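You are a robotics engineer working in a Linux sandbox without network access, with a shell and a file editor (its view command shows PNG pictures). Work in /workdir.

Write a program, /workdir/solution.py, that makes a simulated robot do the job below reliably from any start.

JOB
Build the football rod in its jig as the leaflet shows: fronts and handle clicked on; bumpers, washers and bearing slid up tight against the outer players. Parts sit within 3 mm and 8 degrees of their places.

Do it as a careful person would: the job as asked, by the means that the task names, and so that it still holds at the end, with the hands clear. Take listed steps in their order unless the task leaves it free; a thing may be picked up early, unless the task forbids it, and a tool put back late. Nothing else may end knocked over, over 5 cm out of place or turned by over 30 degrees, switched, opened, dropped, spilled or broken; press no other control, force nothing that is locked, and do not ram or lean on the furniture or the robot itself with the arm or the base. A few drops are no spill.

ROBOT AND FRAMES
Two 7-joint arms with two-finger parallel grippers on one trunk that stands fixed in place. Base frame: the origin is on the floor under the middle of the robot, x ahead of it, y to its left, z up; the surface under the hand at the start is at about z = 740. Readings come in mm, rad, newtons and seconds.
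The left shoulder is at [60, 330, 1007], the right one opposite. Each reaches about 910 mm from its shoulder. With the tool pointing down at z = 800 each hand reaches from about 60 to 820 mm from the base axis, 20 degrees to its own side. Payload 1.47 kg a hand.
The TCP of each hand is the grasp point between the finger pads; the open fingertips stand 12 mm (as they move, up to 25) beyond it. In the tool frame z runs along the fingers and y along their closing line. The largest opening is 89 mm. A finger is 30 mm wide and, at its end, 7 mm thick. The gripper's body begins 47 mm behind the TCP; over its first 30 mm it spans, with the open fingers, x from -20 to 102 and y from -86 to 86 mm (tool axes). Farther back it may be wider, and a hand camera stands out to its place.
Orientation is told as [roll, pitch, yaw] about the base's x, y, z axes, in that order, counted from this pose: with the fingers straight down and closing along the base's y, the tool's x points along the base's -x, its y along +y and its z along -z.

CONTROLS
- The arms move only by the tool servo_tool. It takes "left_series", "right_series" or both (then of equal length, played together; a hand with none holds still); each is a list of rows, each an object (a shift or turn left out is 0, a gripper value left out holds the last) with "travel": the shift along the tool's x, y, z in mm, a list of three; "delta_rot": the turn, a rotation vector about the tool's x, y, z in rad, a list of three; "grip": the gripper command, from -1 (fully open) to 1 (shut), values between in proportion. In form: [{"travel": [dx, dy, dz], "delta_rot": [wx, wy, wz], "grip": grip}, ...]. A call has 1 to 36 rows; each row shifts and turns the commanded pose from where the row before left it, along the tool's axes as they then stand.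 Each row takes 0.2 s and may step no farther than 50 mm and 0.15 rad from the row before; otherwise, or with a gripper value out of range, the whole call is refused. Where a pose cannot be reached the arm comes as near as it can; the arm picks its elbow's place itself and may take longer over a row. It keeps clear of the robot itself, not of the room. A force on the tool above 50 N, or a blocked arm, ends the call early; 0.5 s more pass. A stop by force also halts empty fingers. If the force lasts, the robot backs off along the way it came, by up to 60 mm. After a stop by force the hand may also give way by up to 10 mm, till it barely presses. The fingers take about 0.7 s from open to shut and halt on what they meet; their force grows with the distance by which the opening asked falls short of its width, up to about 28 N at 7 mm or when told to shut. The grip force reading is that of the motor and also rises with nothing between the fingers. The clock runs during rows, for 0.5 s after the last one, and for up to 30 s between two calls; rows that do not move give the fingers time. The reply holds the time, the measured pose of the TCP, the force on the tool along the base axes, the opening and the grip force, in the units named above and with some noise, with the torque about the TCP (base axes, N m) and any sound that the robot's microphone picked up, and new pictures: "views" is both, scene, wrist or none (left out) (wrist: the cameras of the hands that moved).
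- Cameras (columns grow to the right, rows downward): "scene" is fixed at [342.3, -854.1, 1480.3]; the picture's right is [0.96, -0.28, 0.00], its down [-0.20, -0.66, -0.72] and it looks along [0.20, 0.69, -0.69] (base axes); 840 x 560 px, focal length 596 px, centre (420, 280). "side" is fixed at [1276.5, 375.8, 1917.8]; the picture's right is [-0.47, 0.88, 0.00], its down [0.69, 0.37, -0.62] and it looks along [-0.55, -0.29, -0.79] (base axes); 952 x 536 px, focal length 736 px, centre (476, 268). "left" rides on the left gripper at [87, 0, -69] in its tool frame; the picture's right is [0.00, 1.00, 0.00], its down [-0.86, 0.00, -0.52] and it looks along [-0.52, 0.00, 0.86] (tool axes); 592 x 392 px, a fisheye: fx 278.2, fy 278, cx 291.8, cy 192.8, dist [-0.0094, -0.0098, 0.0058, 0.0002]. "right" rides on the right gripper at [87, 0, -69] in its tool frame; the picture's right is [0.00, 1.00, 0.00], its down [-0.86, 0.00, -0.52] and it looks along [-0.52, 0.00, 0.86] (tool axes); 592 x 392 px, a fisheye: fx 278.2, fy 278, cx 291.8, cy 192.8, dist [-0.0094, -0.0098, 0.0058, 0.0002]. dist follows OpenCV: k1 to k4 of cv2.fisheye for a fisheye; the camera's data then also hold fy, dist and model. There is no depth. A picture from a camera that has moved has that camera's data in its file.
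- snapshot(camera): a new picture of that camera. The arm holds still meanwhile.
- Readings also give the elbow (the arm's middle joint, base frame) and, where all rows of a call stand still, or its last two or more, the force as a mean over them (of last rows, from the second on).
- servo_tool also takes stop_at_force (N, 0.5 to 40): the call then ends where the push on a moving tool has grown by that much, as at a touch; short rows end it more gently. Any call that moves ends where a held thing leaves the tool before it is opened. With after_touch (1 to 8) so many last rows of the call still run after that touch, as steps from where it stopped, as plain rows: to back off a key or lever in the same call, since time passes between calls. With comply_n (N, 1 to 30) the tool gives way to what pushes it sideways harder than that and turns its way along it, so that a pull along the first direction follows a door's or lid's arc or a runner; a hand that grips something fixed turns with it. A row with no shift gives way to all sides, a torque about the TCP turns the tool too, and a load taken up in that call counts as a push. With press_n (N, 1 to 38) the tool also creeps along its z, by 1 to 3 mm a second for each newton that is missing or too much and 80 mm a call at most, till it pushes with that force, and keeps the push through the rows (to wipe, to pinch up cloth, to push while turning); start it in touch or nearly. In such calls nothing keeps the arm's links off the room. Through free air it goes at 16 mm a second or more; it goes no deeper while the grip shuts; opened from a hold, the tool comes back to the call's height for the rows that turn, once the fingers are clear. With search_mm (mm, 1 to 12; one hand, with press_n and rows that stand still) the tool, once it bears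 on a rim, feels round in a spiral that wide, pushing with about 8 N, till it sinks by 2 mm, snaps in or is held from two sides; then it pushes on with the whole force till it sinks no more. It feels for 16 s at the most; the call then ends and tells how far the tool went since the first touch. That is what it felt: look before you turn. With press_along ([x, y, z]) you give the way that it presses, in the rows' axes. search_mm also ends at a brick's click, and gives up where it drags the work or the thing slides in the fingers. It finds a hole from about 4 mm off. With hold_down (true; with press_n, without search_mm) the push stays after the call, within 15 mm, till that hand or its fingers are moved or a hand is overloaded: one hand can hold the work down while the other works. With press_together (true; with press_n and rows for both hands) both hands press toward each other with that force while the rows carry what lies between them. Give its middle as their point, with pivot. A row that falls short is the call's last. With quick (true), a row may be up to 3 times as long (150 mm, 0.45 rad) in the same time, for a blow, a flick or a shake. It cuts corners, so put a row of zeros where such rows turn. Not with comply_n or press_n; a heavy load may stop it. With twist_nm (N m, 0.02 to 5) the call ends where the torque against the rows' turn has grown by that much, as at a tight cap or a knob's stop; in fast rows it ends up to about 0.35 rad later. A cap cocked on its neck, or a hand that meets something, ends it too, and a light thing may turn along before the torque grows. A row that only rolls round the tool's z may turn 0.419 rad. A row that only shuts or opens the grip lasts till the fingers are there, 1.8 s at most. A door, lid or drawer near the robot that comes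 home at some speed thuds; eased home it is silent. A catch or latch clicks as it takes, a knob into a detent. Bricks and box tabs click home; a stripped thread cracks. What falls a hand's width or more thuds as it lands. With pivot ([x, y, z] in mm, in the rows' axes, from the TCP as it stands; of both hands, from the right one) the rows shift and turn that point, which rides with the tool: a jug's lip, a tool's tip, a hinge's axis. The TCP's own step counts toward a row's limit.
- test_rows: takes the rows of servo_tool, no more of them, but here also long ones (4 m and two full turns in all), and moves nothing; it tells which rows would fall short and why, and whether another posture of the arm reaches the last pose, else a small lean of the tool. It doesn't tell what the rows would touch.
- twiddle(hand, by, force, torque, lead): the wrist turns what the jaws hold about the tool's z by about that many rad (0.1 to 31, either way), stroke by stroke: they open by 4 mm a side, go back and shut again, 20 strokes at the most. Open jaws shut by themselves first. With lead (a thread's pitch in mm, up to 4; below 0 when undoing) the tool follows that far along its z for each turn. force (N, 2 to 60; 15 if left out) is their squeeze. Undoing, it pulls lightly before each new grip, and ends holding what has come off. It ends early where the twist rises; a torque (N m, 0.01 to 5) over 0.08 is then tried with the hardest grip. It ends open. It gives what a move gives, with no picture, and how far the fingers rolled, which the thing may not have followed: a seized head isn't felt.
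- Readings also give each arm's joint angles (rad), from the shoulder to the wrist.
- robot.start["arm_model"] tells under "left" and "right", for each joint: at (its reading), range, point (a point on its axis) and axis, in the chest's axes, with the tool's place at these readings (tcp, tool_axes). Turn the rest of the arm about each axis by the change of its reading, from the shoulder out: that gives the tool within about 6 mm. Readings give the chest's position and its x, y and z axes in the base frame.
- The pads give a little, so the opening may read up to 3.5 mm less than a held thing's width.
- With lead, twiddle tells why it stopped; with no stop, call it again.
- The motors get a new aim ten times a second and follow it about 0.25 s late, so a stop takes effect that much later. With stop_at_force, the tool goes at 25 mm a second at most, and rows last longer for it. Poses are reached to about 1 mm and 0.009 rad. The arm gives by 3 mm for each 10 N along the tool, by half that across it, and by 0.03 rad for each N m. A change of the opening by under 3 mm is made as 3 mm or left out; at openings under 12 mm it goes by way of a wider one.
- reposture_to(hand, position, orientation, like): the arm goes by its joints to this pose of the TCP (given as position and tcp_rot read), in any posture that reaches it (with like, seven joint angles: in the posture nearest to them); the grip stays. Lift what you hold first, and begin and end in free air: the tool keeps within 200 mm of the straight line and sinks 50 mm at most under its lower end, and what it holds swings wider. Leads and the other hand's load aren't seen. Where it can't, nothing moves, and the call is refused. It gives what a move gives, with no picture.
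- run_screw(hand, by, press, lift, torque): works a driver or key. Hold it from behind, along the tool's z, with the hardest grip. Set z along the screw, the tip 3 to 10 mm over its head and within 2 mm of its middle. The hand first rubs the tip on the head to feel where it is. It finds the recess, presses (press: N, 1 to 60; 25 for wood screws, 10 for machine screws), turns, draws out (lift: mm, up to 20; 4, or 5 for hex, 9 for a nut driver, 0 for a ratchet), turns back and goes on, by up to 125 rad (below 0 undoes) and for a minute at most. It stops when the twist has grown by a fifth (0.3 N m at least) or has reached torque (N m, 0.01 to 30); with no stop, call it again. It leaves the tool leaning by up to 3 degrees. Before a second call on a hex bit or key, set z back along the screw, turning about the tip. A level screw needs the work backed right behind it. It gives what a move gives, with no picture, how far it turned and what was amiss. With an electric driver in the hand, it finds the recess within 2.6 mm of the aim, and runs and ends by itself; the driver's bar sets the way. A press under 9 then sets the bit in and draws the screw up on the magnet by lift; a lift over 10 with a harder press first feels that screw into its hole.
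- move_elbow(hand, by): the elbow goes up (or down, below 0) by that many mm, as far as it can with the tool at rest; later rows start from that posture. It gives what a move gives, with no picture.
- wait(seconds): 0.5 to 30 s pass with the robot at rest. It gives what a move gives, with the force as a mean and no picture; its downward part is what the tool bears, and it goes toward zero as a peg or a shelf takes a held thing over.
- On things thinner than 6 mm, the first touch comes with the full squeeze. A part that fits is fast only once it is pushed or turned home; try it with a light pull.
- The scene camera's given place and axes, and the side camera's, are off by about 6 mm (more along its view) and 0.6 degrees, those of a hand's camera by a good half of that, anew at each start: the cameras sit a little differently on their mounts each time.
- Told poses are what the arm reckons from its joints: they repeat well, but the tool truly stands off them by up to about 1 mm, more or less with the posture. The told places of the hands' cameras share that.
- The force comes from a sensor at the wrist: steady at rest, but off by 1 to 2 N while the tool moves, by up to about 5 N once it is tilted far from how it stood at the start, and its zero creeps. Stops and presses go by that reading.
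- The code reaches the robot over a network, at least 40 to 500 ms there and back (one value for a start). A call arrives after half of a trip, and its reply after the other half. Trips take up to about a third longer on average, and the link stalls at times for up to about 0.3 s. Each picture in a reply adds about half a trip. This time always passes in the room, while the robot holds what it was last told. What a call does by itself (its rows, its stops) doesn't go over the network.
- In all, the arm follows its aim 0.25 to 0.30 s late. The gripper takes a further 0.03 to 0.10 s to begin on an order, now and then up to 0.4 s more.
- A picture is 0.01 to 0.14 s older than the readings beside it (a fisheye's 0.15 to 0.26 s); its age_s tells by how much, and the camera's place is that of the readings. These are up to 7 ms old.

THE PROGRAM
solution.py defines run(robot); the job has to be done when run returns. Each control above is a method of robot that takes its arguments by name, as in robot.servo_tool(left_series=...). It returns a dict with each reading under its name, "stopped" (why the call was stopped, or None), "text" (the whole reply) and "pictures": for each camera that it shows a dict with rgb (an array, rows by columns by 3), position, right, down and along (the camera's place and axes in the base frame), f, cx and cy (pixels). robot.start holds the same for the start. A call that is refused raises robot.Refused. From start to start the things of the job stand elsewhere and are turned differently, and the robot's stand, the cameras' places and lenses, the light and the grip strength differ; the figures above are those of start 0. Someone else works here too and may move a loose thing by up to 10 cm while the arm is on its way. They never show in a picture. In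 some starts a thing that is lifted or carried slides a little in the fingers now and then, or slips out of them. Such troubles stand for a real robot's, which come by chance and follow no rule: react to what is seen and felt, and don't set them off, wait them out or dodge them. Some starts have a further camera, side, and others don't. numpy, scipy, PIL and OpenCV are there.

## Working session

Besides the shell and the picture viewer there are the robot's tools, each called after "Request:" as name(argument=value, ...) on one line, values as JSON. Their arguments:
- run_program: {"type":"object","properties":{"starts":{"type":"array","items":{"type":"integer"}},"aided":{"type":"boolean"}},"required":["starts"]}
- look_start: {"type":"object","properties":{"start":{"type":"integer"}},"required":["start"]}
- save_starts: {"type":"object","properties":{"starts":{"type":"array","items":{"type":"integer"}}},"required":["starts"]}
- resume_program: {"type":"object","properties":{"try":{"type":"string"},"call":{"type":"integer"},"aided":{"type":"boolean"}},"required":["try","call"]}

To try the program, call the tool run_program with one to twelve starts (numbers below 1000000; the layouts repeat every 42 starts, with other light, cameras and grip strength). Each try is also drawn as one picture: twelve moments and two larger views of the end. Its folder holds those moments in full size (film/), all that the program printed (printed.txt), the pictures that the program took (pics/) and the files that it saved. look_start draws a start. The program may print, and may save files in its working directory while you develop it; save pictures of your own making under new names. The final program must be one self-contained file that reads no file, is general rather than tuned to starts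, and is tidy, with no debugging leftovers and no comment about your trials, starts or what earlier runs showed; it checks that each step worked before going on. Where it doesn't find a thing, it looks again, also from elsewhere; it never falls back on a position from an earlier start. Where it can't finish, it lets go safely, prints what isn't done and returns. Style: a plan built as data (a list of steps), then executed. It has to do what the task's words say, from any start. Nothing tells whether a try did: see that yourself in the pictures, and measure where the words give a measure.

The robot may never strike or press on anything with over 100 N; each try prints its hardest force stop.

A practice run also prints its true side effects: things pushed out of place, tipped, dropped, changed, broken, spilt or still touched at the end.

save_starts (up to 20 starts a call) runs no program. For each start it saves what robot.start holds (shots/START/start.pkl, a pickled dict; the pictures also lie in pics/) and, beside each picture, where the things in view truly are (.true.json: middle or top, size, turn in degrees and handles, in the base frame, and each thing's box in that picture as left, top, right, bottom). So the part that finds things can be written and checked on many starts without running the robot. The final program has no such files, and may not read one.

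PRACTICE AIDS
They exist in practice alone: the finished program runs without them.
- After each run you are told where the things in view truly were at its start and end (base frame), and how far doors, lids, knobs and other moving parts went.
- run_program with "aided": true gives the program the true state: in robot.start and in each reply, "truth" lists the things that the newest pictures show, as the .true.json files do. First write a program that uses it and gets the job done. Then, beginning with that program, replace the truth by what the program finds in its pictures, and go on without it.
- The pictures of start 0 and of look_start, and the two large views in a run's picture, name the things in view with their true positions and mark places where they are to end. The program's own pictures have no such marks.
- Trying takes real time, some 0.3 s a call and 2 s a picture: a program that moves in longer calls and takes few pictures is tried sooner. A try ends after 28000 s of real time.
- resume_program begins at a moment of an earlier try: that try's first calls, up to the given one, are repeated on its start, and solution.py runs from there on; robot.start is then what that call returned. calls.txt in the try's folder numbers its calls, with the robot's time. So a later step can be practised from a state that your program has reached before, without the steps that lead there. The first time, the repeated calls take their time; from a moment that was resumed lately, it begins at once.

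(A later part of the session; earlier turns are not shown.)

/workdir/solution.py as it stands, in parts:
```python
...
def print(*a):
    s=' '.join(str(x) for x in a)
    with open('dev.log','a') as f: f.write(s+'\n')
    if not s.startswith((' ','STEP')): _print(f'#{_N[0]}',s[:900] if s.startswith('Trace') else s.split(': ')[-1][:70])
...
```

```bash
cd /workdir && cat src/[0-9]*.py > solution.py && python -m py_compile solution.py && wc -l solution.py && awk 'length>120' solution.py; grep -n -i "truth\|trial\|debug\|open(\|pickle\|np.load\|imwrite\|TODO" solution.py; python - <<'EOF'
import ast,re
s=open('/workdir/solution.py').read();t=ast.parse(s)
names=[]
for n in ast.walk(t):
    if isinstance(n,(ast.FunctionDef,ast.ClassDef)): names.append(n.name)
for n in t.body:
    if isinstance(n,ast.Assign):
        names+=[x.id for tg in n.targets for x in ast.walk(tg) if isinstance(x,ast.Name)]
    if isinstance(n,(ast.Import,ast.ImportFrom)): names+=[a.asname or a.name for a in n.names]
print('used once:',[n for n in set(names) if len(re.findall(r'\b'+re.escape(n)+r'\b',s))<2])
# unused locals / arguments
for f in ast.walk(t):
    if isinstance(f,ast.FunctionDef):
        st={x.id for x in ast.walk(f) if isinstance(x,ast.Name) and isinstance(x.ctx,ast.Store)}|{a.arg for a in f.args.args}
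        ld={x.id for x in ast.walk(f) if isinstance(x,ast.Name) and isinstance(x.ctx,ast.Load)}
        u=st-ld-{'_','self'}
        if u: print(f.name,u)
EOF
cat src/10_geometry.py src/15_things.py
```

```text
2298 solution.py
used once: []
sight_player {'bench'}
"""Builds the three-man football rod in its jig."""
import time
from collections import namedtuple
from contextlib import suppress
from functools import lru_cache
from itertools import product

import cv2
import numpy as np
from scipy.sparse import csr_matrix
from scipy.sparse.csgraph import dijkstra
from scipy.spatial import ConvexHull
from scipy.spatial.transform import Rotation

# ---------------------------------------------------------------- poses

X, Y, Z = np.eye(3)
TOOL_DOWN = np.diag([-1.0, 1.0, -1.0, 1.0])


def unit(v):
    return v / np.maximum(np.linalg.norm(v, axis=-1, keepdims=True), 1e-9)


def wrap(angle):
    return (angle + np.pi) % (2 * np.pi) - np.pi


def pose(shift=(0, 0, 0), turn=(0, 0, 0)):
    """A 4 x 4 pose from a shift and a rotation vector."""
    T = np.eye(4)
    T[:3, :3] = cv2.Rodrigues(np.array(turn, float))[0]
    T[:3, 3] = shift
    return T


def flat_pose(x, y, z, yaw):
    return pose((x, y, z), (0, 0, yaw))


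def inverse(T):
    U = np.eye(4)
    U[:3, :3] = T[:3, :3].T
    U[:3, 3] = -T[:3, :3].T @ T[:3, 3]
    return U


def apply(T, points):
    return np.asarray(points, float) @ T[:3, :3].T + T[:3, 3]


def shifted(T, by):
    """The pose moved by a vector of the base frame."""
    return pose(by) @ T


def turn_of(T):
    return Rotation.from_matrix(T[:3, :3]).as_rotvec()


def yaw_of(T):
    return np.arctan2(T[1, 0], T[0, 0])


def distance(A, B):
    return np.linalg.norm(A[:3, 3] - B[:3, 3])


def angle_between(A, B):
    return np.linalg.norm(turn_of(inverse(A) @ B))


def backed(T, by):
    """The tool pose drawn back along its fingers."""
    return T @ pose((0, 0, -by))


def heading(angle):
    return np.array([np.cos(angle), np.sin(angle), 0.0])


# ---------------------------------------------------------------- shapes

class Solid:
    """A convex piece of a thing. One without a colour only hides others."""

    def __init__(self, points, colour=None):
        hull = ConvexHull(points)
        self.colour = colour
        self.points = hull.points[hull.vertices]
        self.planes = np.unique(hull.equations.round(6), axis=0)
        ends, normals = [], []
        for face, others in enumerate(hull.neighbors):
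            for corner, other in enumerate(others):
                pair = hull.equations[[face, other], :3]
                if other > face and pair[0] @ pair[1] < 0.99999:
                    ends.append(hull.points[np.delete(hull.simplices[face], corner)])
                    normals.append(pair)
        self.ends, self.normals = np.array(ends), np.array(normals)

    def outline(self, eye, spacing):
        """Points on the outline as seen from eye, with tangents and outward normals."""
        facing = np.einsum("eki,ei->ek", self.normals, eye - self.ends[:, 0]) > 0
        rim = facing[:, 0] != facing[:, 1]
        a, b = self.ends[rim, 0], self.ends[rim, 1]
        sight = unit((a + b) / 2 - eye)
        length = np.linalg.norm(np.cross(b - a, sight), axis=1)
        total = np.cumsum(length)
        at = np.arange(spacing / 2, length.sum(), spacing)
        edge = np.searchsorted(total, at)
        points = b[edge] + (a - b)[edge] * ((total[edge] - at) / length[edge])[:, None]
        tangents = unit(b - a)[edge]
        normals = unit(np.cross(tangents, points - eye))
        normals *= np.sign(np.sum(normals * self.normals[rim].sum(1)[edge], 1))[:, None]
        return points, tangents, normals

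    def entry(self, eye, points):
        """Where the rays from eye through the points enter (1 is at the point; inf is a miss)."""
        rate = (points - eye) @ self.planes[:, :3].T
        rate[np.abs(rate) < 1e-9] = 1e-9
        t = -(self.planes[:, :3] @ eye + self.planes[:, 3]) / rate
        enter = np.where(rate < 0, t, 0).max(1)
        leave = np.where(rate > 0, t, np.inf).min(1)
        return np.where(enter < leave, enter, np.inf)


def corners(xs, ys, zs):
    return np.array([(x, y, z) for x in xs for y in ys for z in zs], float)


def block(xs, ys, zs, colour=None):
    return Solid(corners(xs, ys, zs), colour)


def pillow(xs, half_width, zs, radius, colour):
    """A block with rounded edges and corners."""
    angles = np.linspace(0, np.pi / 2, 4)
    cuts = [radius * (1 - np.array([np.cos(a) * np.cos(b), np.sin(a) * np.cos(b), np.sin(b)]))
            for a in angles for b in angles]
    return Solid(np.vstack([corners((xs[0] + x, xs[1] - x), (y - half_width, half_width - y), (zs[0] + z, zs[1] - z))
                            for x, y, z in cuts]), colour)


def lathe(profile, colour=None, sides=32):
    """A round piece about the y axis; the profile is (y, radius)."""
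    a = np.arange(sides) * 2 * np.pi / sides
    return Solid(np.vstack([np.c_[r * np.cos(a), np.full(sides, y), r * np.sin(a)] for y, r in profile]), colour)


def box(xs, ys, zs):
    """A box as a matrix of half edges and middle, so that a pose can be multiplied onto it."""
    spans = np.array([xs, ys, zs], float)
    B = np.diag([*np.abs(np.diff(spans)[:, 0]) / 2, 1.0])
    B[:3, 3] = spans.mean(1)
    return B


def box_corners(boxes):
    return np.vstack([apply(B, corners((-1, 1), (-1, 1), (-1, 1))) for B in boxes])


def clearance(boxes, others, far=40.0):
    """The smallest gap between two sets of boxes (below 0 where they overlap), up to far."""
    apart = boxes[:, None, :3, 3] - others[None, :, :3, 3]
    spans = np.abs(boxes[:, None, :3, :3]).sum(-1) + np.abs(others[None, :, :3, :3]).sum(-1)
    i, j = np.nonzero(np.all(np.abs(apart) < spans + far, axis=-1))
    if not len(i):
        return far
    a, b = boxes[i, :3, :3].swapaxes(1, 2), others[j, :3, :3].swapaxes(1, 2)
    axes = unit(np.concatenate([a, b, np.cross(a[:, :, None], b[:, None]).reshape(-1, 9, 3)], axis=1))
    gaps = np.abs(axes @ apart[i, j, :, None])[..., 0] - np.abs(axes @ np.concatenate([a, b], 1).swapaxes(1, 2)).sum(-1)
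    return min(far, np.where(np.abs(axes).sum(-1) > 0.5, gaps, -np.inf).max(1).min())


# ---------------------------------------------------------------- the things of the job (mm)
# The jig's frame lies on the table under the middle nest: x toward the heads, y to the rod's short end.
# A player's frame lies under its middle, x toward the head. Round things have their axis along y.

TABLE = 740.0
TABLE_EDGE = 195.0
PLATE = 12.0
BED = 42.0
RIM = 50.7
NESTS = (185.0, 0.0, -185.0)
HALF = 14.0
TORSO = 17.0
GROOVE = 13.6
ROD_RADIUS = 8.0
ROD_END = 370.0
ROD_SHIFT = -110.5
ROD_ON_REST = 32.0
SLEEVE = 60.0
RACK_FLOOR = 8.0


class Kind:
    """What a thing looks like (solids) and what room it takes (boxes)."""

    def __init__(self, name, solids, boxes, radius=None, half_length=None):
        self.name, self.solids, self.boxes = name, solids, np.array(boxes)
        self.radius, self.half_length = radius, half_length


def jig_kind():
    solids = [block((-78, 78), (-224, 224), (0, PLATE))]
    boxes = [box((-78, 78), (-224, 224), (0, PLATE))]
    for y in NESTS:
        for end, start in ((1, 38.3), (-1, 42.3)):
            walls = [((end * start, end * 68.7), (y + side * 11.8, y + side * 19.8), (BED, RIM)) for side in (-1, 1)]
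            walls.append(((end * 60.6, end * 68.7), (y - 13, y + 13), (BED, RIM)))
            post = ((end * start, end * 68.7), (y - 19.8, y + 19.8), (0, BED))
            solids += [block(*wall, "blue") for wall in walls] + [block(*post)]
            boxes += [box(*piece) for piece in walls + [post]]
        solids.append(block((-43, 39), (y - 14, y + 14), (0, BED)))
        boxes.append(box((-43, 39), (y - 14, y + 14), (0, BED)))
    return Kind("jig", solids, boxes)


def player_kind(name):
    """A back lies with its parting face up, a front with it down."""
    def height(h):
        return h if name == "front" else HALF - h

    pieces = [((-60, -45.9), 11.0, HALF, 2.5, "black"), ((-47.5, -26), 9.1, 8.6, 2.2, "orange"),
              ((-29.5, -8), 13.0, 13.0, 3.1, "white"), ((-9.6, 32.9), TORSO, HALF, 3.5, "orange")]
    solids = [pillow(xs, half, sorted((height(0), height(h))), r, colour) for xs, half, h, r, colour in pieces]
    boxes = [box(xs, (-half, half), (height(0), height(h))) for xs, half, h, _, _ in pieces]
    head = [(47.9 + 12 * np.cos(a) * np.cos(b), 11.8 * np.sin(a) * np.cos(b), height(1.2 + 12.8 * np.sin(b)))
            for a in np.arange(32) * np.pi / 16 for b in np.linspace(0, np.pi / 2, 7)]
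    solids.append(Solid(np.array(head), "tan"))
    solids.append(block((32.8, 39), (-5.9, 5.9), (height(0), height(3)), None if name == "front" else "tan"))
    solids.append(block((GROOVE - 8, GROOVE + 8), (-17.6, 17.6), (height(-0.2), height(6))))
    boxes.append(box((33, 60), (-11.8, 11.8), (0, HALF)))
    if name == "front":
        solids += [block((-5.2, 29.2), (side * 4.95, side * 9.05), (HALF - 1, HALF + 0.1), "white") for side in (-1, 1)]
    return Kind(name, solids, boxes)


def round_kind(name, profiles, colour, bore, bore_colour, open_ends=(-1, 1)):
    half = max(y for profile in profiles for y, _ in profile)
    radius = round(max(r for profile in profiles for _, r in profile))
    solids = [lathe(profile, colour) for profile in profiles]
    solids += [lathe([(end * half, bore), (end * (half + 0.1), bore)], bore_colour) for end in open_ends]
    return Kind(name, solids, round_boxes(radius, -half, half), radius, half)


def round_boxes(radius, start, end):
    wide, narrow = (-radius, radius), (-0.42 * radius, 0.42 * radius)
    return [pose(turn=(0, angle, 0)) @ box(wide, (start, end), narrow) for angle in np.arange(4) * np.pi / 4]


def spool(half, flange, radius, waist, chamfer):
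    return [[(end * (half - flange), radius), (end * (half - chamfer), radius), (end * half, radius - chamfer)]
            for end in (-1, 1)] + [[(1 - half, waist), (half - 1, waist)]]


JIG = jig_kind()
BACK, FRONT = player_kind("back"), player_kind("front")
BUMPER = round_kind("bumper", spool(12.5, 8, 14.9, 13.7, 1.4), "rubber", 8.7, None)
WASHER = round_kind("washer", [[(-2, 15.75), (2, 15.75)]], "pale", 9.1, "hole")
BEARING = round_kind("bearing", spool(16.5, 4.6, 18.7, 17.1, 0.5), "pale", 8.1, "hole")
HANDLE = round_kind("handle", [[(55, 14), (53, 16), (50, 16.2), (43, 15.3)],
                               [(46, 14.4), (20, 15.9), (-10, 15.9), (-38, 15.7), (-46, 15.1), (-52, 12.3), (-55, 4)]],
                    "brown", 7.9, "black", (1,))
ROD = Kind("rod", [lathe([(SLEEVE - ROD_END, 7.8), (ROD_END - 2.5, 7.8), (ROD_END, 6.2)], "metal"),
                   lathe([(2.5 - ROD_END, 8), (SLEEVE - ROD_END, 8)], "black"),
                   lathe([(-ROD_END, 6.2), (2.5 - ROD_END, 7.8)], "metal")],
           round_boxes(ROD_RADIUS, -ROD_END, ROD_END), ROD_RADIUS, ROD_END)
REST = Kind("rest", [block((-20, 20), (-250, 250), (0, 8), "wood")],
            [box((-20, 20), (-250, 250), (0, 8)), *(box((-20, 20), (y - 12, y + 12), (0, 33)) for y in (-230, 230))])
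RACK = Kind("rack", [block((-20, 20), (-210, 210), (0, RACK_FLOOR), "wood")],
            [box((-20, 20), (-210, 210), (0, RACK_FLOOR)),
             *(box((-18, 18), (y - 7.5, y + 7.5), (0, 18)) for y in (190, 25)),
             *(box((-17, 17), (y - half, y + half), (0, 13.5))
               for y, half in ((140, 12), (75, 12), (-30, 16), (-145, 52)))])
LEAFLET = Kind("leaflet", [],
               [pose((36, 0, 0), (0, 0.66, 0)) @ box((0, 40), (-240, 240), (z, z + 34)) for z in range(0, 340, 34)])
TABLE_BOX = box((0, 1200), (-900, 900), (TABLE - 100, TABLE))
RACK_SEATS = [(kind, pose((0, y, RACK_FLOOR + kind.radius)))
              for kind, y in ((WASHER, 190), (BUMPER, 140), (BUMPER, 75), (WASHER, 25), (BEARING, -30), (HANDLE, -145))]
ROD_IN_JIG = pose((GROOVE, ROD_SHIFT, BED + HALF))
HOLES = [y - ROD_SHIFT for y in NESTS]


def composite(parts):
    """The solids of several (kind, pose) as those of one thing."""
    return [Solid(apply(T, solid.points), solid.colour) for kind, T in parts for solid in kind.solids]


FULL_RACK = composite([(RACK, np.eye(4)), *RACK_SEATS])
ROD_WITH_REST = composite([(REST, pose((0, 0, -ROD_ON_REST))), (ROD, np.eye(4))])
SLEEVE_END = [lathe([(2.5 - SLEEVE / 2, 8), (SLEEVE / 2, 8)], "black"),
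              lathe([(SLEEVE / 2, 7.8), (SLEEVE, 7.8)], "metal"), lathe([(SLEEVE, 7.8), (ROD_END, 7.8)])]
GLEAM = [lathe([(200, 6.5), (ROD_END - 1, 6.5)], "light"), lathe([(0, 7.8), (200, 7.8)])]
```

```bash
cd /workdir && cat src/20_vision.py
```

```text
# ---------------------------------------------------------------- pictures

def white_balance(picture):
    """The colour of the picture's nearly neutral parts, which are mostly the table."""
    rgb = np.asarray(picture["rgb"], np.float32)[::4, ::4].reshape(-1, 3)
    red, _, blue = rgb.T
    neutral = rgb[(rgb.min(1) > 15) & (rgb.max(1) < 245) & (red < 1.6 * blue) & (red > 0.8 * blue)]
    return np.median(neutral / neutral.mean(1, keepdims=True), axis=0) if len(neutral) else np.ones(3, np.float32)


class View:
    """A picture with its lens, the pose of its camera and the boxes of the robot that hide parts of it."""

    def __init__(self, picture, balance, mount=np.eye(4), blockers=()):
        self.rgb = cv2.GaussianBlur(np.asarray(picture["rgb"], np.float32) / balance, (0, 0), 0.7)
        self.focal = np.array([picture["f"], picture.get("fy", picture["f"])])
        self.centre = np.array([picture["cx"], picture["cy"]])
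        self.dist = picture["dist"] if picture.get("model") == "fisheye" else None
        turn = Rotation.from_matrix(np.c_[picture["right"], picture["down"], picture["along"]])
        self.told = pose(picture["position"], turn.as_rotvec())
        self.pose = self.told @ mount
        self.blockers = list(blockers)

    @property
    def eye(self):
        return self.pose[:3, 3]

    def lens(self, q):
        """Pixels of points in the camera's frame."""
        if self.dist is None:
            return self.centre + self.focal * q[..., :2] / np.maximum(q[..., 2:], 1.0)
        r = np.maximum(np.hypot(q[..., 0], q[..., 1]), 1e-9)
        angle = np.arctan2(r, q[..., 2])
        bend = 1 + sum(k * angle ** (2 * i + 2) for i, k in enumerate(self.dist))
        return self.centre + self.focal * q[..., :2] * (angle * bend / r)[..., None]

    def pixels(self, points):
        return self.lens(apply(inverse(self.pose), points))

    def shows(self, pixels, margin=2):
        size = np.array(self.rgb.shape[1::-1])
        inside = np.all((pixels > margin) & (pixels < size - 1 - margin), axis=-1)
        if self.dist is not None:
            inside &= np.linalg.norm((pixels - self.centre) / self.focal, axis=-1) < 1.03 - margin / self.focal[0]
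        return inside

    def sample(self, pixels):
        grid = np.asarray(pixels, np.float32).reshape(len(pixels), -1, 2)
        colours = cv2.remap(self.rgb, grid, None, cv2.INTER_CUBIC, borderMode=cv2.BORDER_REPLICATE)
        return np.maximum(colours, 0).reshape(np.shape(pixels)[:-1] + (3,))

    def hidden(self, points, others=()):
        """Which points of the base frame lie behind the robot's boxes or the other boxes."""
        boxes = np.array([*self.blockers, *others]).reshape(-1, 4, 4)
        back = np.linalg.inv(boxes)
        eye = (back[:, :3, :3] @ self.eye + back[:, :3, 3])[:, None]
        rate = (points - self.eye) @ back[:, :3, :3].swapaxes(1, 2) + 1e-12
        near, far = (-np.sign(rate) - eye) / rate, (np.sign(rate) - eye) / rate
        return np.any((near.max(-1) < np.minimum(far.min(-1), 1)) & (near.max(-1) > 0), axis=0)


def likeness(rgb, colour):
    """A number that is higher on the named colour than on what lies round it."""
    r, g, b = np.moveaxis(rgb, -1, 0)
    total = r + g + b + 25
    light, red, yellow = np.log(total), (r - g) / total, (g - b) / total
    warmth = red + yellow
    return {"blue": lambda: -3 * warmth,
            "orange": lambda: 3 * red,
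            "tan": lambda: 0.4 * light - 5 * np.abs(warmth - 0.12),
            "wood": lambda: -4 * np.abs(warmth - 0.17),
            "white": lambda: light - 3 * np.abs(warmth),
            "black": lambda: -light - 2 * np.abs(warmth),
            "light": lambda: light,
            "warm": lambda: 4 * warmth}[colour]()


def membership(rgb, colour):
    """1 on what is brown, dark grey rubber or else pale (light grey or white), and 0 on other colours."""
    r, g, b = np.moveaxis(rgb, -1, 0)
    total = r + g + b + 25
    red, yellow = (r - g) / total, (g - b) / total
    if colour == "brown":
        limits = [(red - 0.035) / 0.03, (0.2 - red) / 0.04, (red - yellow + 0.03) / 0.03]
    elif colour == "rubber":
        limits = [(0.09 - np.abs(red + yellow)) / 0.04, (120 - total) / 30]
    else:
        limits = 2 * [(0.17 - np.abs(red + yellow - 0.03)) / 0.06, (total - 60) / 50]
    return np.clip(limits, 0, 1).prod(0)


def contrast(inside, outside, colour):
    """How much an edge looks like the border of that colour.

    Glossy and pale things, and holes in them, may be lighter or darker than what is round them,
    and so may rubber in the shade."""
    if colour not in ("metal", "brown", "pale", "hole", "rubber"):
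        return likeness(inside, colour) - likeness(outside, colour)
    change = np.hypot(contrast(inside, outside, "light"), contrast(inside, outside, "warm"))
    if colour == "metal":
        return change
    change = np.minimum(1.6 * change, 1) * membership(outside if colour == "hole" else inside, colour)
    return np.maximum(change, contrast(inside, outside, "black")) if colour == "rubber" else change


def model_edges(view, solids, T, others=(), spacing=3.0):
    """Visible outline points of a model at pose T, in the model's frame, with tangents, normals and colours."""
    eye = apply(inverse(T), view.eye)
    found = []
    for solid in solids:
        if solid.colour:
            per_pixel = np.linalg.norm(np.clip(eye, solid.points.min(0), solid.points.max(0)) - eye) / view.focal[0]
            points, tangents, normals = solid.outline(eye, spacing * per_pixel)
            found.append((points, tangents, normals, np.full(len(points), solid.colour, object)))
    points, tangents, normals, colours = (np.concatenate(part) for part in zip(*found))
    keep = view.shows(view.pixels(apply(T, points)), 4)
    points, tangents, normals, colours = points[keep], tangents[keep], normals[keep], colours[keep]
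    reach = np.linalg.norm(points - eye, axis=1)
    probes = points + np.array([-1.5, -0.3, 0.3, 2.0])[:, None, None] * normals * (reach / view.focal[0])[:, None]
    entries = np.array([solid.entry(eye, probes.reshape(-1, 3)) for solid in solids]).reshape(len(solids), 4, -1)
    depth = (entries.min(0) - 1) * reach
    same = np.isfinite(depth) & (np.array([solid.colour for solid in solids], object)[entries.argmin(0)] == colours)
    keep = same[:2].all(0) & (~same[2:] & (depth[2:] > -3)).all(0)
    keep &= ~view.hidden(apply(T, probes[::3].reshape(-1, 3)), others).reshape(2, -1).any(0)
    return points[keep], tangents[keep], normals[keep], colours[keep]


def match_edges(view, edges, T, radius):
    """Looks across each outline point for its edge: model points, pixels, normals and weights."""
    points, tangents, normals, colours = edges
    at = view.pixels(apply(T, points))
    along = unit(view.pixels(apply(T, points + 0.1 * tangents)) - at)
    across = along[:, ::-1] * (1, -1)
    across *= np.sign(np.sum(across * (view.pixels(apply(T, points + 0.1 * normals)) - at), 1))[:, None]
    offsets = np.arange(-radius - 2, radius + 2.01, 0.5)
    line = at[:, None] + offsets[:, None] * across[:, None]
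    rgb = sum(view.sample(line + side * along[:, None]) for side in (-1, 0, 1)) / 3
    drop = np.zeros((len(points), len(offsets) - 6))
    for colour in set(colours):
        these = colours == colour
        drop[these] = np.clip(contrast(rgb[these, :-6], rgb[these, 6:], colour), 0, 1)
    slope = np.linalg.norm(rgb[:, 2:-4] - rgb[:, 4:-2], axis=-1)
    offsets = offsets[3:-3]
    peak = (slope[:, 1:-1] >= slope[:, :-2]) & (slope[:, 1:-1] > slope[:, 2:])
    score = peak * (drop * np.sqrt(slope))[:, 1:-1] * np.exp(-0.7 * (offsets[1:-1] / radius) ** 2)
    best, rows = score.argmax(1) + 1, np.arange(len(points))
    before, top, after = (slope[rows, best + i] for i in (-1, 0, 1))
    offset = offsets[best] + np.clip(0.25 * (after - before) / np.maximum(2 * top - before - after, 1e-6), -0.3, 0.3)
    weight = np.clip((drop[rows, best] - 0.06) / 0.3, 0, 1) * np.clip(top / 5, 0, 1) * (score.max(1) > 0)
    return points, at + offset[:, None] * across, across, weight


class Fit:
    """Fits a model's outline to pictures.

    place(x, view) gives the model's pose in the camera's frame for the parameters x, which start
    at zero and are expected within sigma. agreement is the share of the outline that was found;
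    in all_round every direction of the outline counts alike, so that a straight edge earns little."""

    def __init__(self, views, solids, place, sigma, radii=(8, 5, 3, 2), others=()):
        sigma = np.asarray(sigma, float)
        x = np.zeros(len(sigma))
        self.x, self.agreement, self.all_round, self.count = x, 0.0, 0.0, 0
        for radius in radii:
            matches = []
            for view in views:
                T = view.pose @ place(x, view)
                edges = model_edges(view, solids, T, others)
                if len(edges[0]):
                    matches.append((view, *match_edges(view, edges, T, radius)))
            if not matches:
                return
            weight = np.concatenate([match[4] for match in matches])

            def misses(x):
                return np.concatenate([np.sum((view.lens(apply(place(x, view), points)) - pixels) * across, 1)
                                       for view, points, pixels, across, _ in matches])

            miss = misses(x)
            slopes = np.array([(misses(x + 1e-3 * s) - miss) * 1e3 for s in np.diag(sigma)]).T
            for scale in radius * np.array([0.6, 0.4, 0.25, 0.25]):
                w = 0.5 * weight / (1 + (miss / scale) ** 2) ** 2
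                normal = slopes.T @ (w[:, None] * slopes) + np.eye(len(x))
                x = x - sigma * np.linalg.solve(normal, slopes.T @ (w * miss) + x / sigma)
                miss = misses(x)
        self.matches, self.miss = matches, miss
        self.x, self.count = x, len(weight)
        found = ((weight > 0.2) & (np.abs(miss) < 1.2)) * min(self.count / 25, 1)
        rarity = np.concatenate([1 / np.sum(np.clip(match[3] @ match[3].T, 0, 1) ** 8, 1) for match in matches])
        self.agreement, self.all_round = found.mean(), np.average(found, weights=rarity)


def fit_pose(views, solids, T, sigma, radii=(8, 5, 3, 2), others=(), frame=None):
    """Fits a model near the pose T. sigma holds shifts along and turns about the axes of frame (or of T)."""
    middle = T if frame is None else frame
    local = inverse(middle) @ T
    fit = Fit(views, solids, lambda x, view: inverse(view.pose) @ middle @ pose(x[:3], x[3:]) @ local,
              np.maximum(sigma, 1e-6), radii, others)
    fit.pose = middle @ pose(fit.x[:3], fit.x[3:]) @ local
    return fit


def best_fit(views, solids, starts, *arguments):
    """The best of the fits from one pose or several."""
    return max((fit_pose(views, solids, T, *arguments) for T in np.reshape(starts, (-1, 4, 4))),
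               key=lambda fit: fit.agreement)


class Scan:
    """Searches a picture for a model's outline on a map of the level at the given height.

    What lies behind the masks (boxes) counts as unseen."""

    PITCH, CELL, WAYS = 1.5, 48, 16

    def __init__(self, view, middle, reach, height, size, masks=()):
        self.view, self.height, self.maps = view, height, {}
        self.border = int(1.3 * size / self.PITCH) + 30
        self.cells = np.ceil(2 * np.array(reach) / self.PITCH / self.CELL).astype(int)
        shape = self.cells * self.CELL + 2 * self.border
        self.origin = np.array(middle[:2]) - shape * self.PITCH / 2
        grid = np.moveaxis(np.indices(shape), 0, -1) * self.PITCH + self.origin
        pixels = view.pixels(np.dstack([grid, np.full(shape, height)]))
        self.rgb, self.seen = cv2.GaussianBlur(view.sample(pixels), (0, 0), 0.6), view.shows(pixels).astype(np.uint8)
        for mask in (*masks, *view.blockers):
            points = box_corners([mask])
            if points[:, 2].max() < view.eye[2] - 10:
                cv2.fillConvexPoly(self.seen, cv2.convexHull(self.on_map(points)[:, ::-1].astype(np.int32)), 0)

    def edge_map(self, colour, way):
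        if (colour, way) not in self.maps:
            step = 1.6 * np.array([np.sin(2 * np.pi * way / self.WAYS), np.cos(2 * np.pi * way / self.WAYS)])
            outside, inside = (cv2.warpAffine(self.rgb, np.c_[np.eye(2), s], self.rgb.shape[1::-1])
                               for s in (-step, step))
            strength = np.clip((contrast(inside, outside, colour) - 0.05) / 0.25, 0, 1).astype(np.float32) * self.seen
            spread = cv2.GaussianBlur(cv2.dilate(strength, np.ones((2, 2))), (0, 0), 0.8)
            self.maps[colour, way] = spread.astype(np.float16)
        return self.maps[colour, way]

    def on_map(self, points):
        eye = self.view.eye
        level = eye + (points - eye) * ((self.height - eye[2]) / (points[:, 2] - eye[2]))[:, None]
        return (level[:, :2] - self.origin) / self.PITCH

    def run(self, solids, stances, colour=None):
        """The best (score, pose) of each cell that shows the colour. Stances are poses over the origin."""
        found, half = [], self.CELL // 2
        for cell in np.ndindex(*self.cells):
            i, j = self.border + half + self.CELL * np.array(cell)
            window = np.s_[i - half - 6:i + half + 6, j - half - 6:j + half + 6]
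            if np.sum(self.seen[window] * (likeness(self.rgb[window], colour) > 0.5 if colour else 1)) >= 25:
                place = (*(self.origin + self.PITCH * np.array([i, j])), 0)
                results = [self.try_stance(solids, shifted(T, place)) for T in stances]
                found.append(max(results, key=lambda result: result[0]))
        return sorted(found, key=lambda result: -result[0])

    def try_stance(self, solids, T):
        points, tangents, normals, colours = model_edges(self.view, solids, T, spacing=5.0)
        at = self.on_map(apply(T, points))
        across = (self.on_map(apply(T, points + tangents)) - at)[:, ::-1] * (1, -1)
        across *= np.sign(np.sum(across * (self.on_map(apply(T, points + normals)) - at), 1))[:, None]
        ways = np.round(np.arctan2(across[:, 1], across[:, 0]) * self.WAYS / (2 * np.pi)).astype(int) % self.WAYS
        total = np.zeros((self.CELL, self.CELL), np.float32)
        for (i, j), colour, way in zip(np.round(at).astype(int) - self.CELL // 2, colours, ways):
            window = self.edge_map(colour, way)[max(i, 0):i + self.CELL, max(j, 0):j + self.CELL]
            if window.shape == total.shape:
                total += window
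        best = np.array(np.unravel_index(total.argmax(), total.shape)) - self.CELL // 2
        return total.max() / max(len(points) + 5, 20), shifted(T, (*(self.PITCH * best), 0))


def striped(view, T):
    """Whether the player at T shows the stripes of a front."""
    along, across = np.meshgrid(np.arange(-2, 27, 2.0), np.arange(-11, 11.1, 1.0))
    chest = view.sample(view.pixels(apply(T, np.dstack([along, across, np.full_like(along, HALF)]))))
    orange = np.median(likeness(chest, "orange"), axis=1)
    return max(orange[:8].min(), orange[-8:].min()) < 0.55 * orange[9:14].mean()


def find_hole(view, rod, y, reach=10.0):
    """How clearly a hole shows near y on the rod, how far along from y it is, and how far it is rolled from the top.

    The reflections on the rod run along it, so only the rim of a hole changes the picture along the rod."""
    step, radius = 0.25, 2.7
    eye = apply(inverse(rod), view.eye)
    rolls = np.arctan2(eye[0], eye[2]) + np.arange(-1.2, 1.2, step / ROD_RADIUS)
    shifts = np.arange(-reach - 5, reach + 5, step)
    roll, shift = np.meshgrid(rolls, shifts)
    surface = np.dstack([ROD_RADIUS * np.sin(roll), y + shift, ROD_RADIUS * np.cos(roll)])
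    skin = view.sample(view.pixels(apply(rod, surface)))
    change = np.zeros(roll.shape, np.float32)
    change[2:-2] = np.tanh(contrast(skin[4:], skin[:-4], "metal") / 0.35)
    across, along = step * (np.indices((33, 33))[::-1] - 16)
    off = np.hypot(ROD_RADIUS * np.sin(across / ROD_RADIUS), along)
    rim = np.exp(-((off - radius) / 0.4) ** 2) * np.abs(along)
    score = cv2.filter2D(change - np.median(change, axis=0), -1, rim / rim.sum(), borderType=cv2.BORDER_CONSTANT)
    i, j = np.unravel_index(score.argmax(), score.shape)
    return score[i, j], shifts[i], rolls[j]


def bare_from(view, rod, y):
    """Whether something on the rod ends at y, and the rod is bare from there outward."""
    across, out = np.meshgrid(np.arange(-6, 6.1, 0.5), np.arange(-1.75, 9.8, 0.25))
    surface = np.dstack([across, y + np.sign(y) * out, np.sqrt(ROD_RADIUS ** 2 - across ** 2)])
    skin = view.sample(view.pixels(apply(rod, surface)))
    change = np.tanh(contrast(skin[6:], skin[:-6], "metal") / 0.35).mean(1)
    return change[:9].max() > 0.45 > change[15:].max()
```

```bash
cd /workdir && cp solution.py final_v1.py && cp -r src src_bak_v1 && md5sum solution.py
```

```text
cec8032cc2c3e7f7cb36bd3f229e4b0f  solution.py
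```

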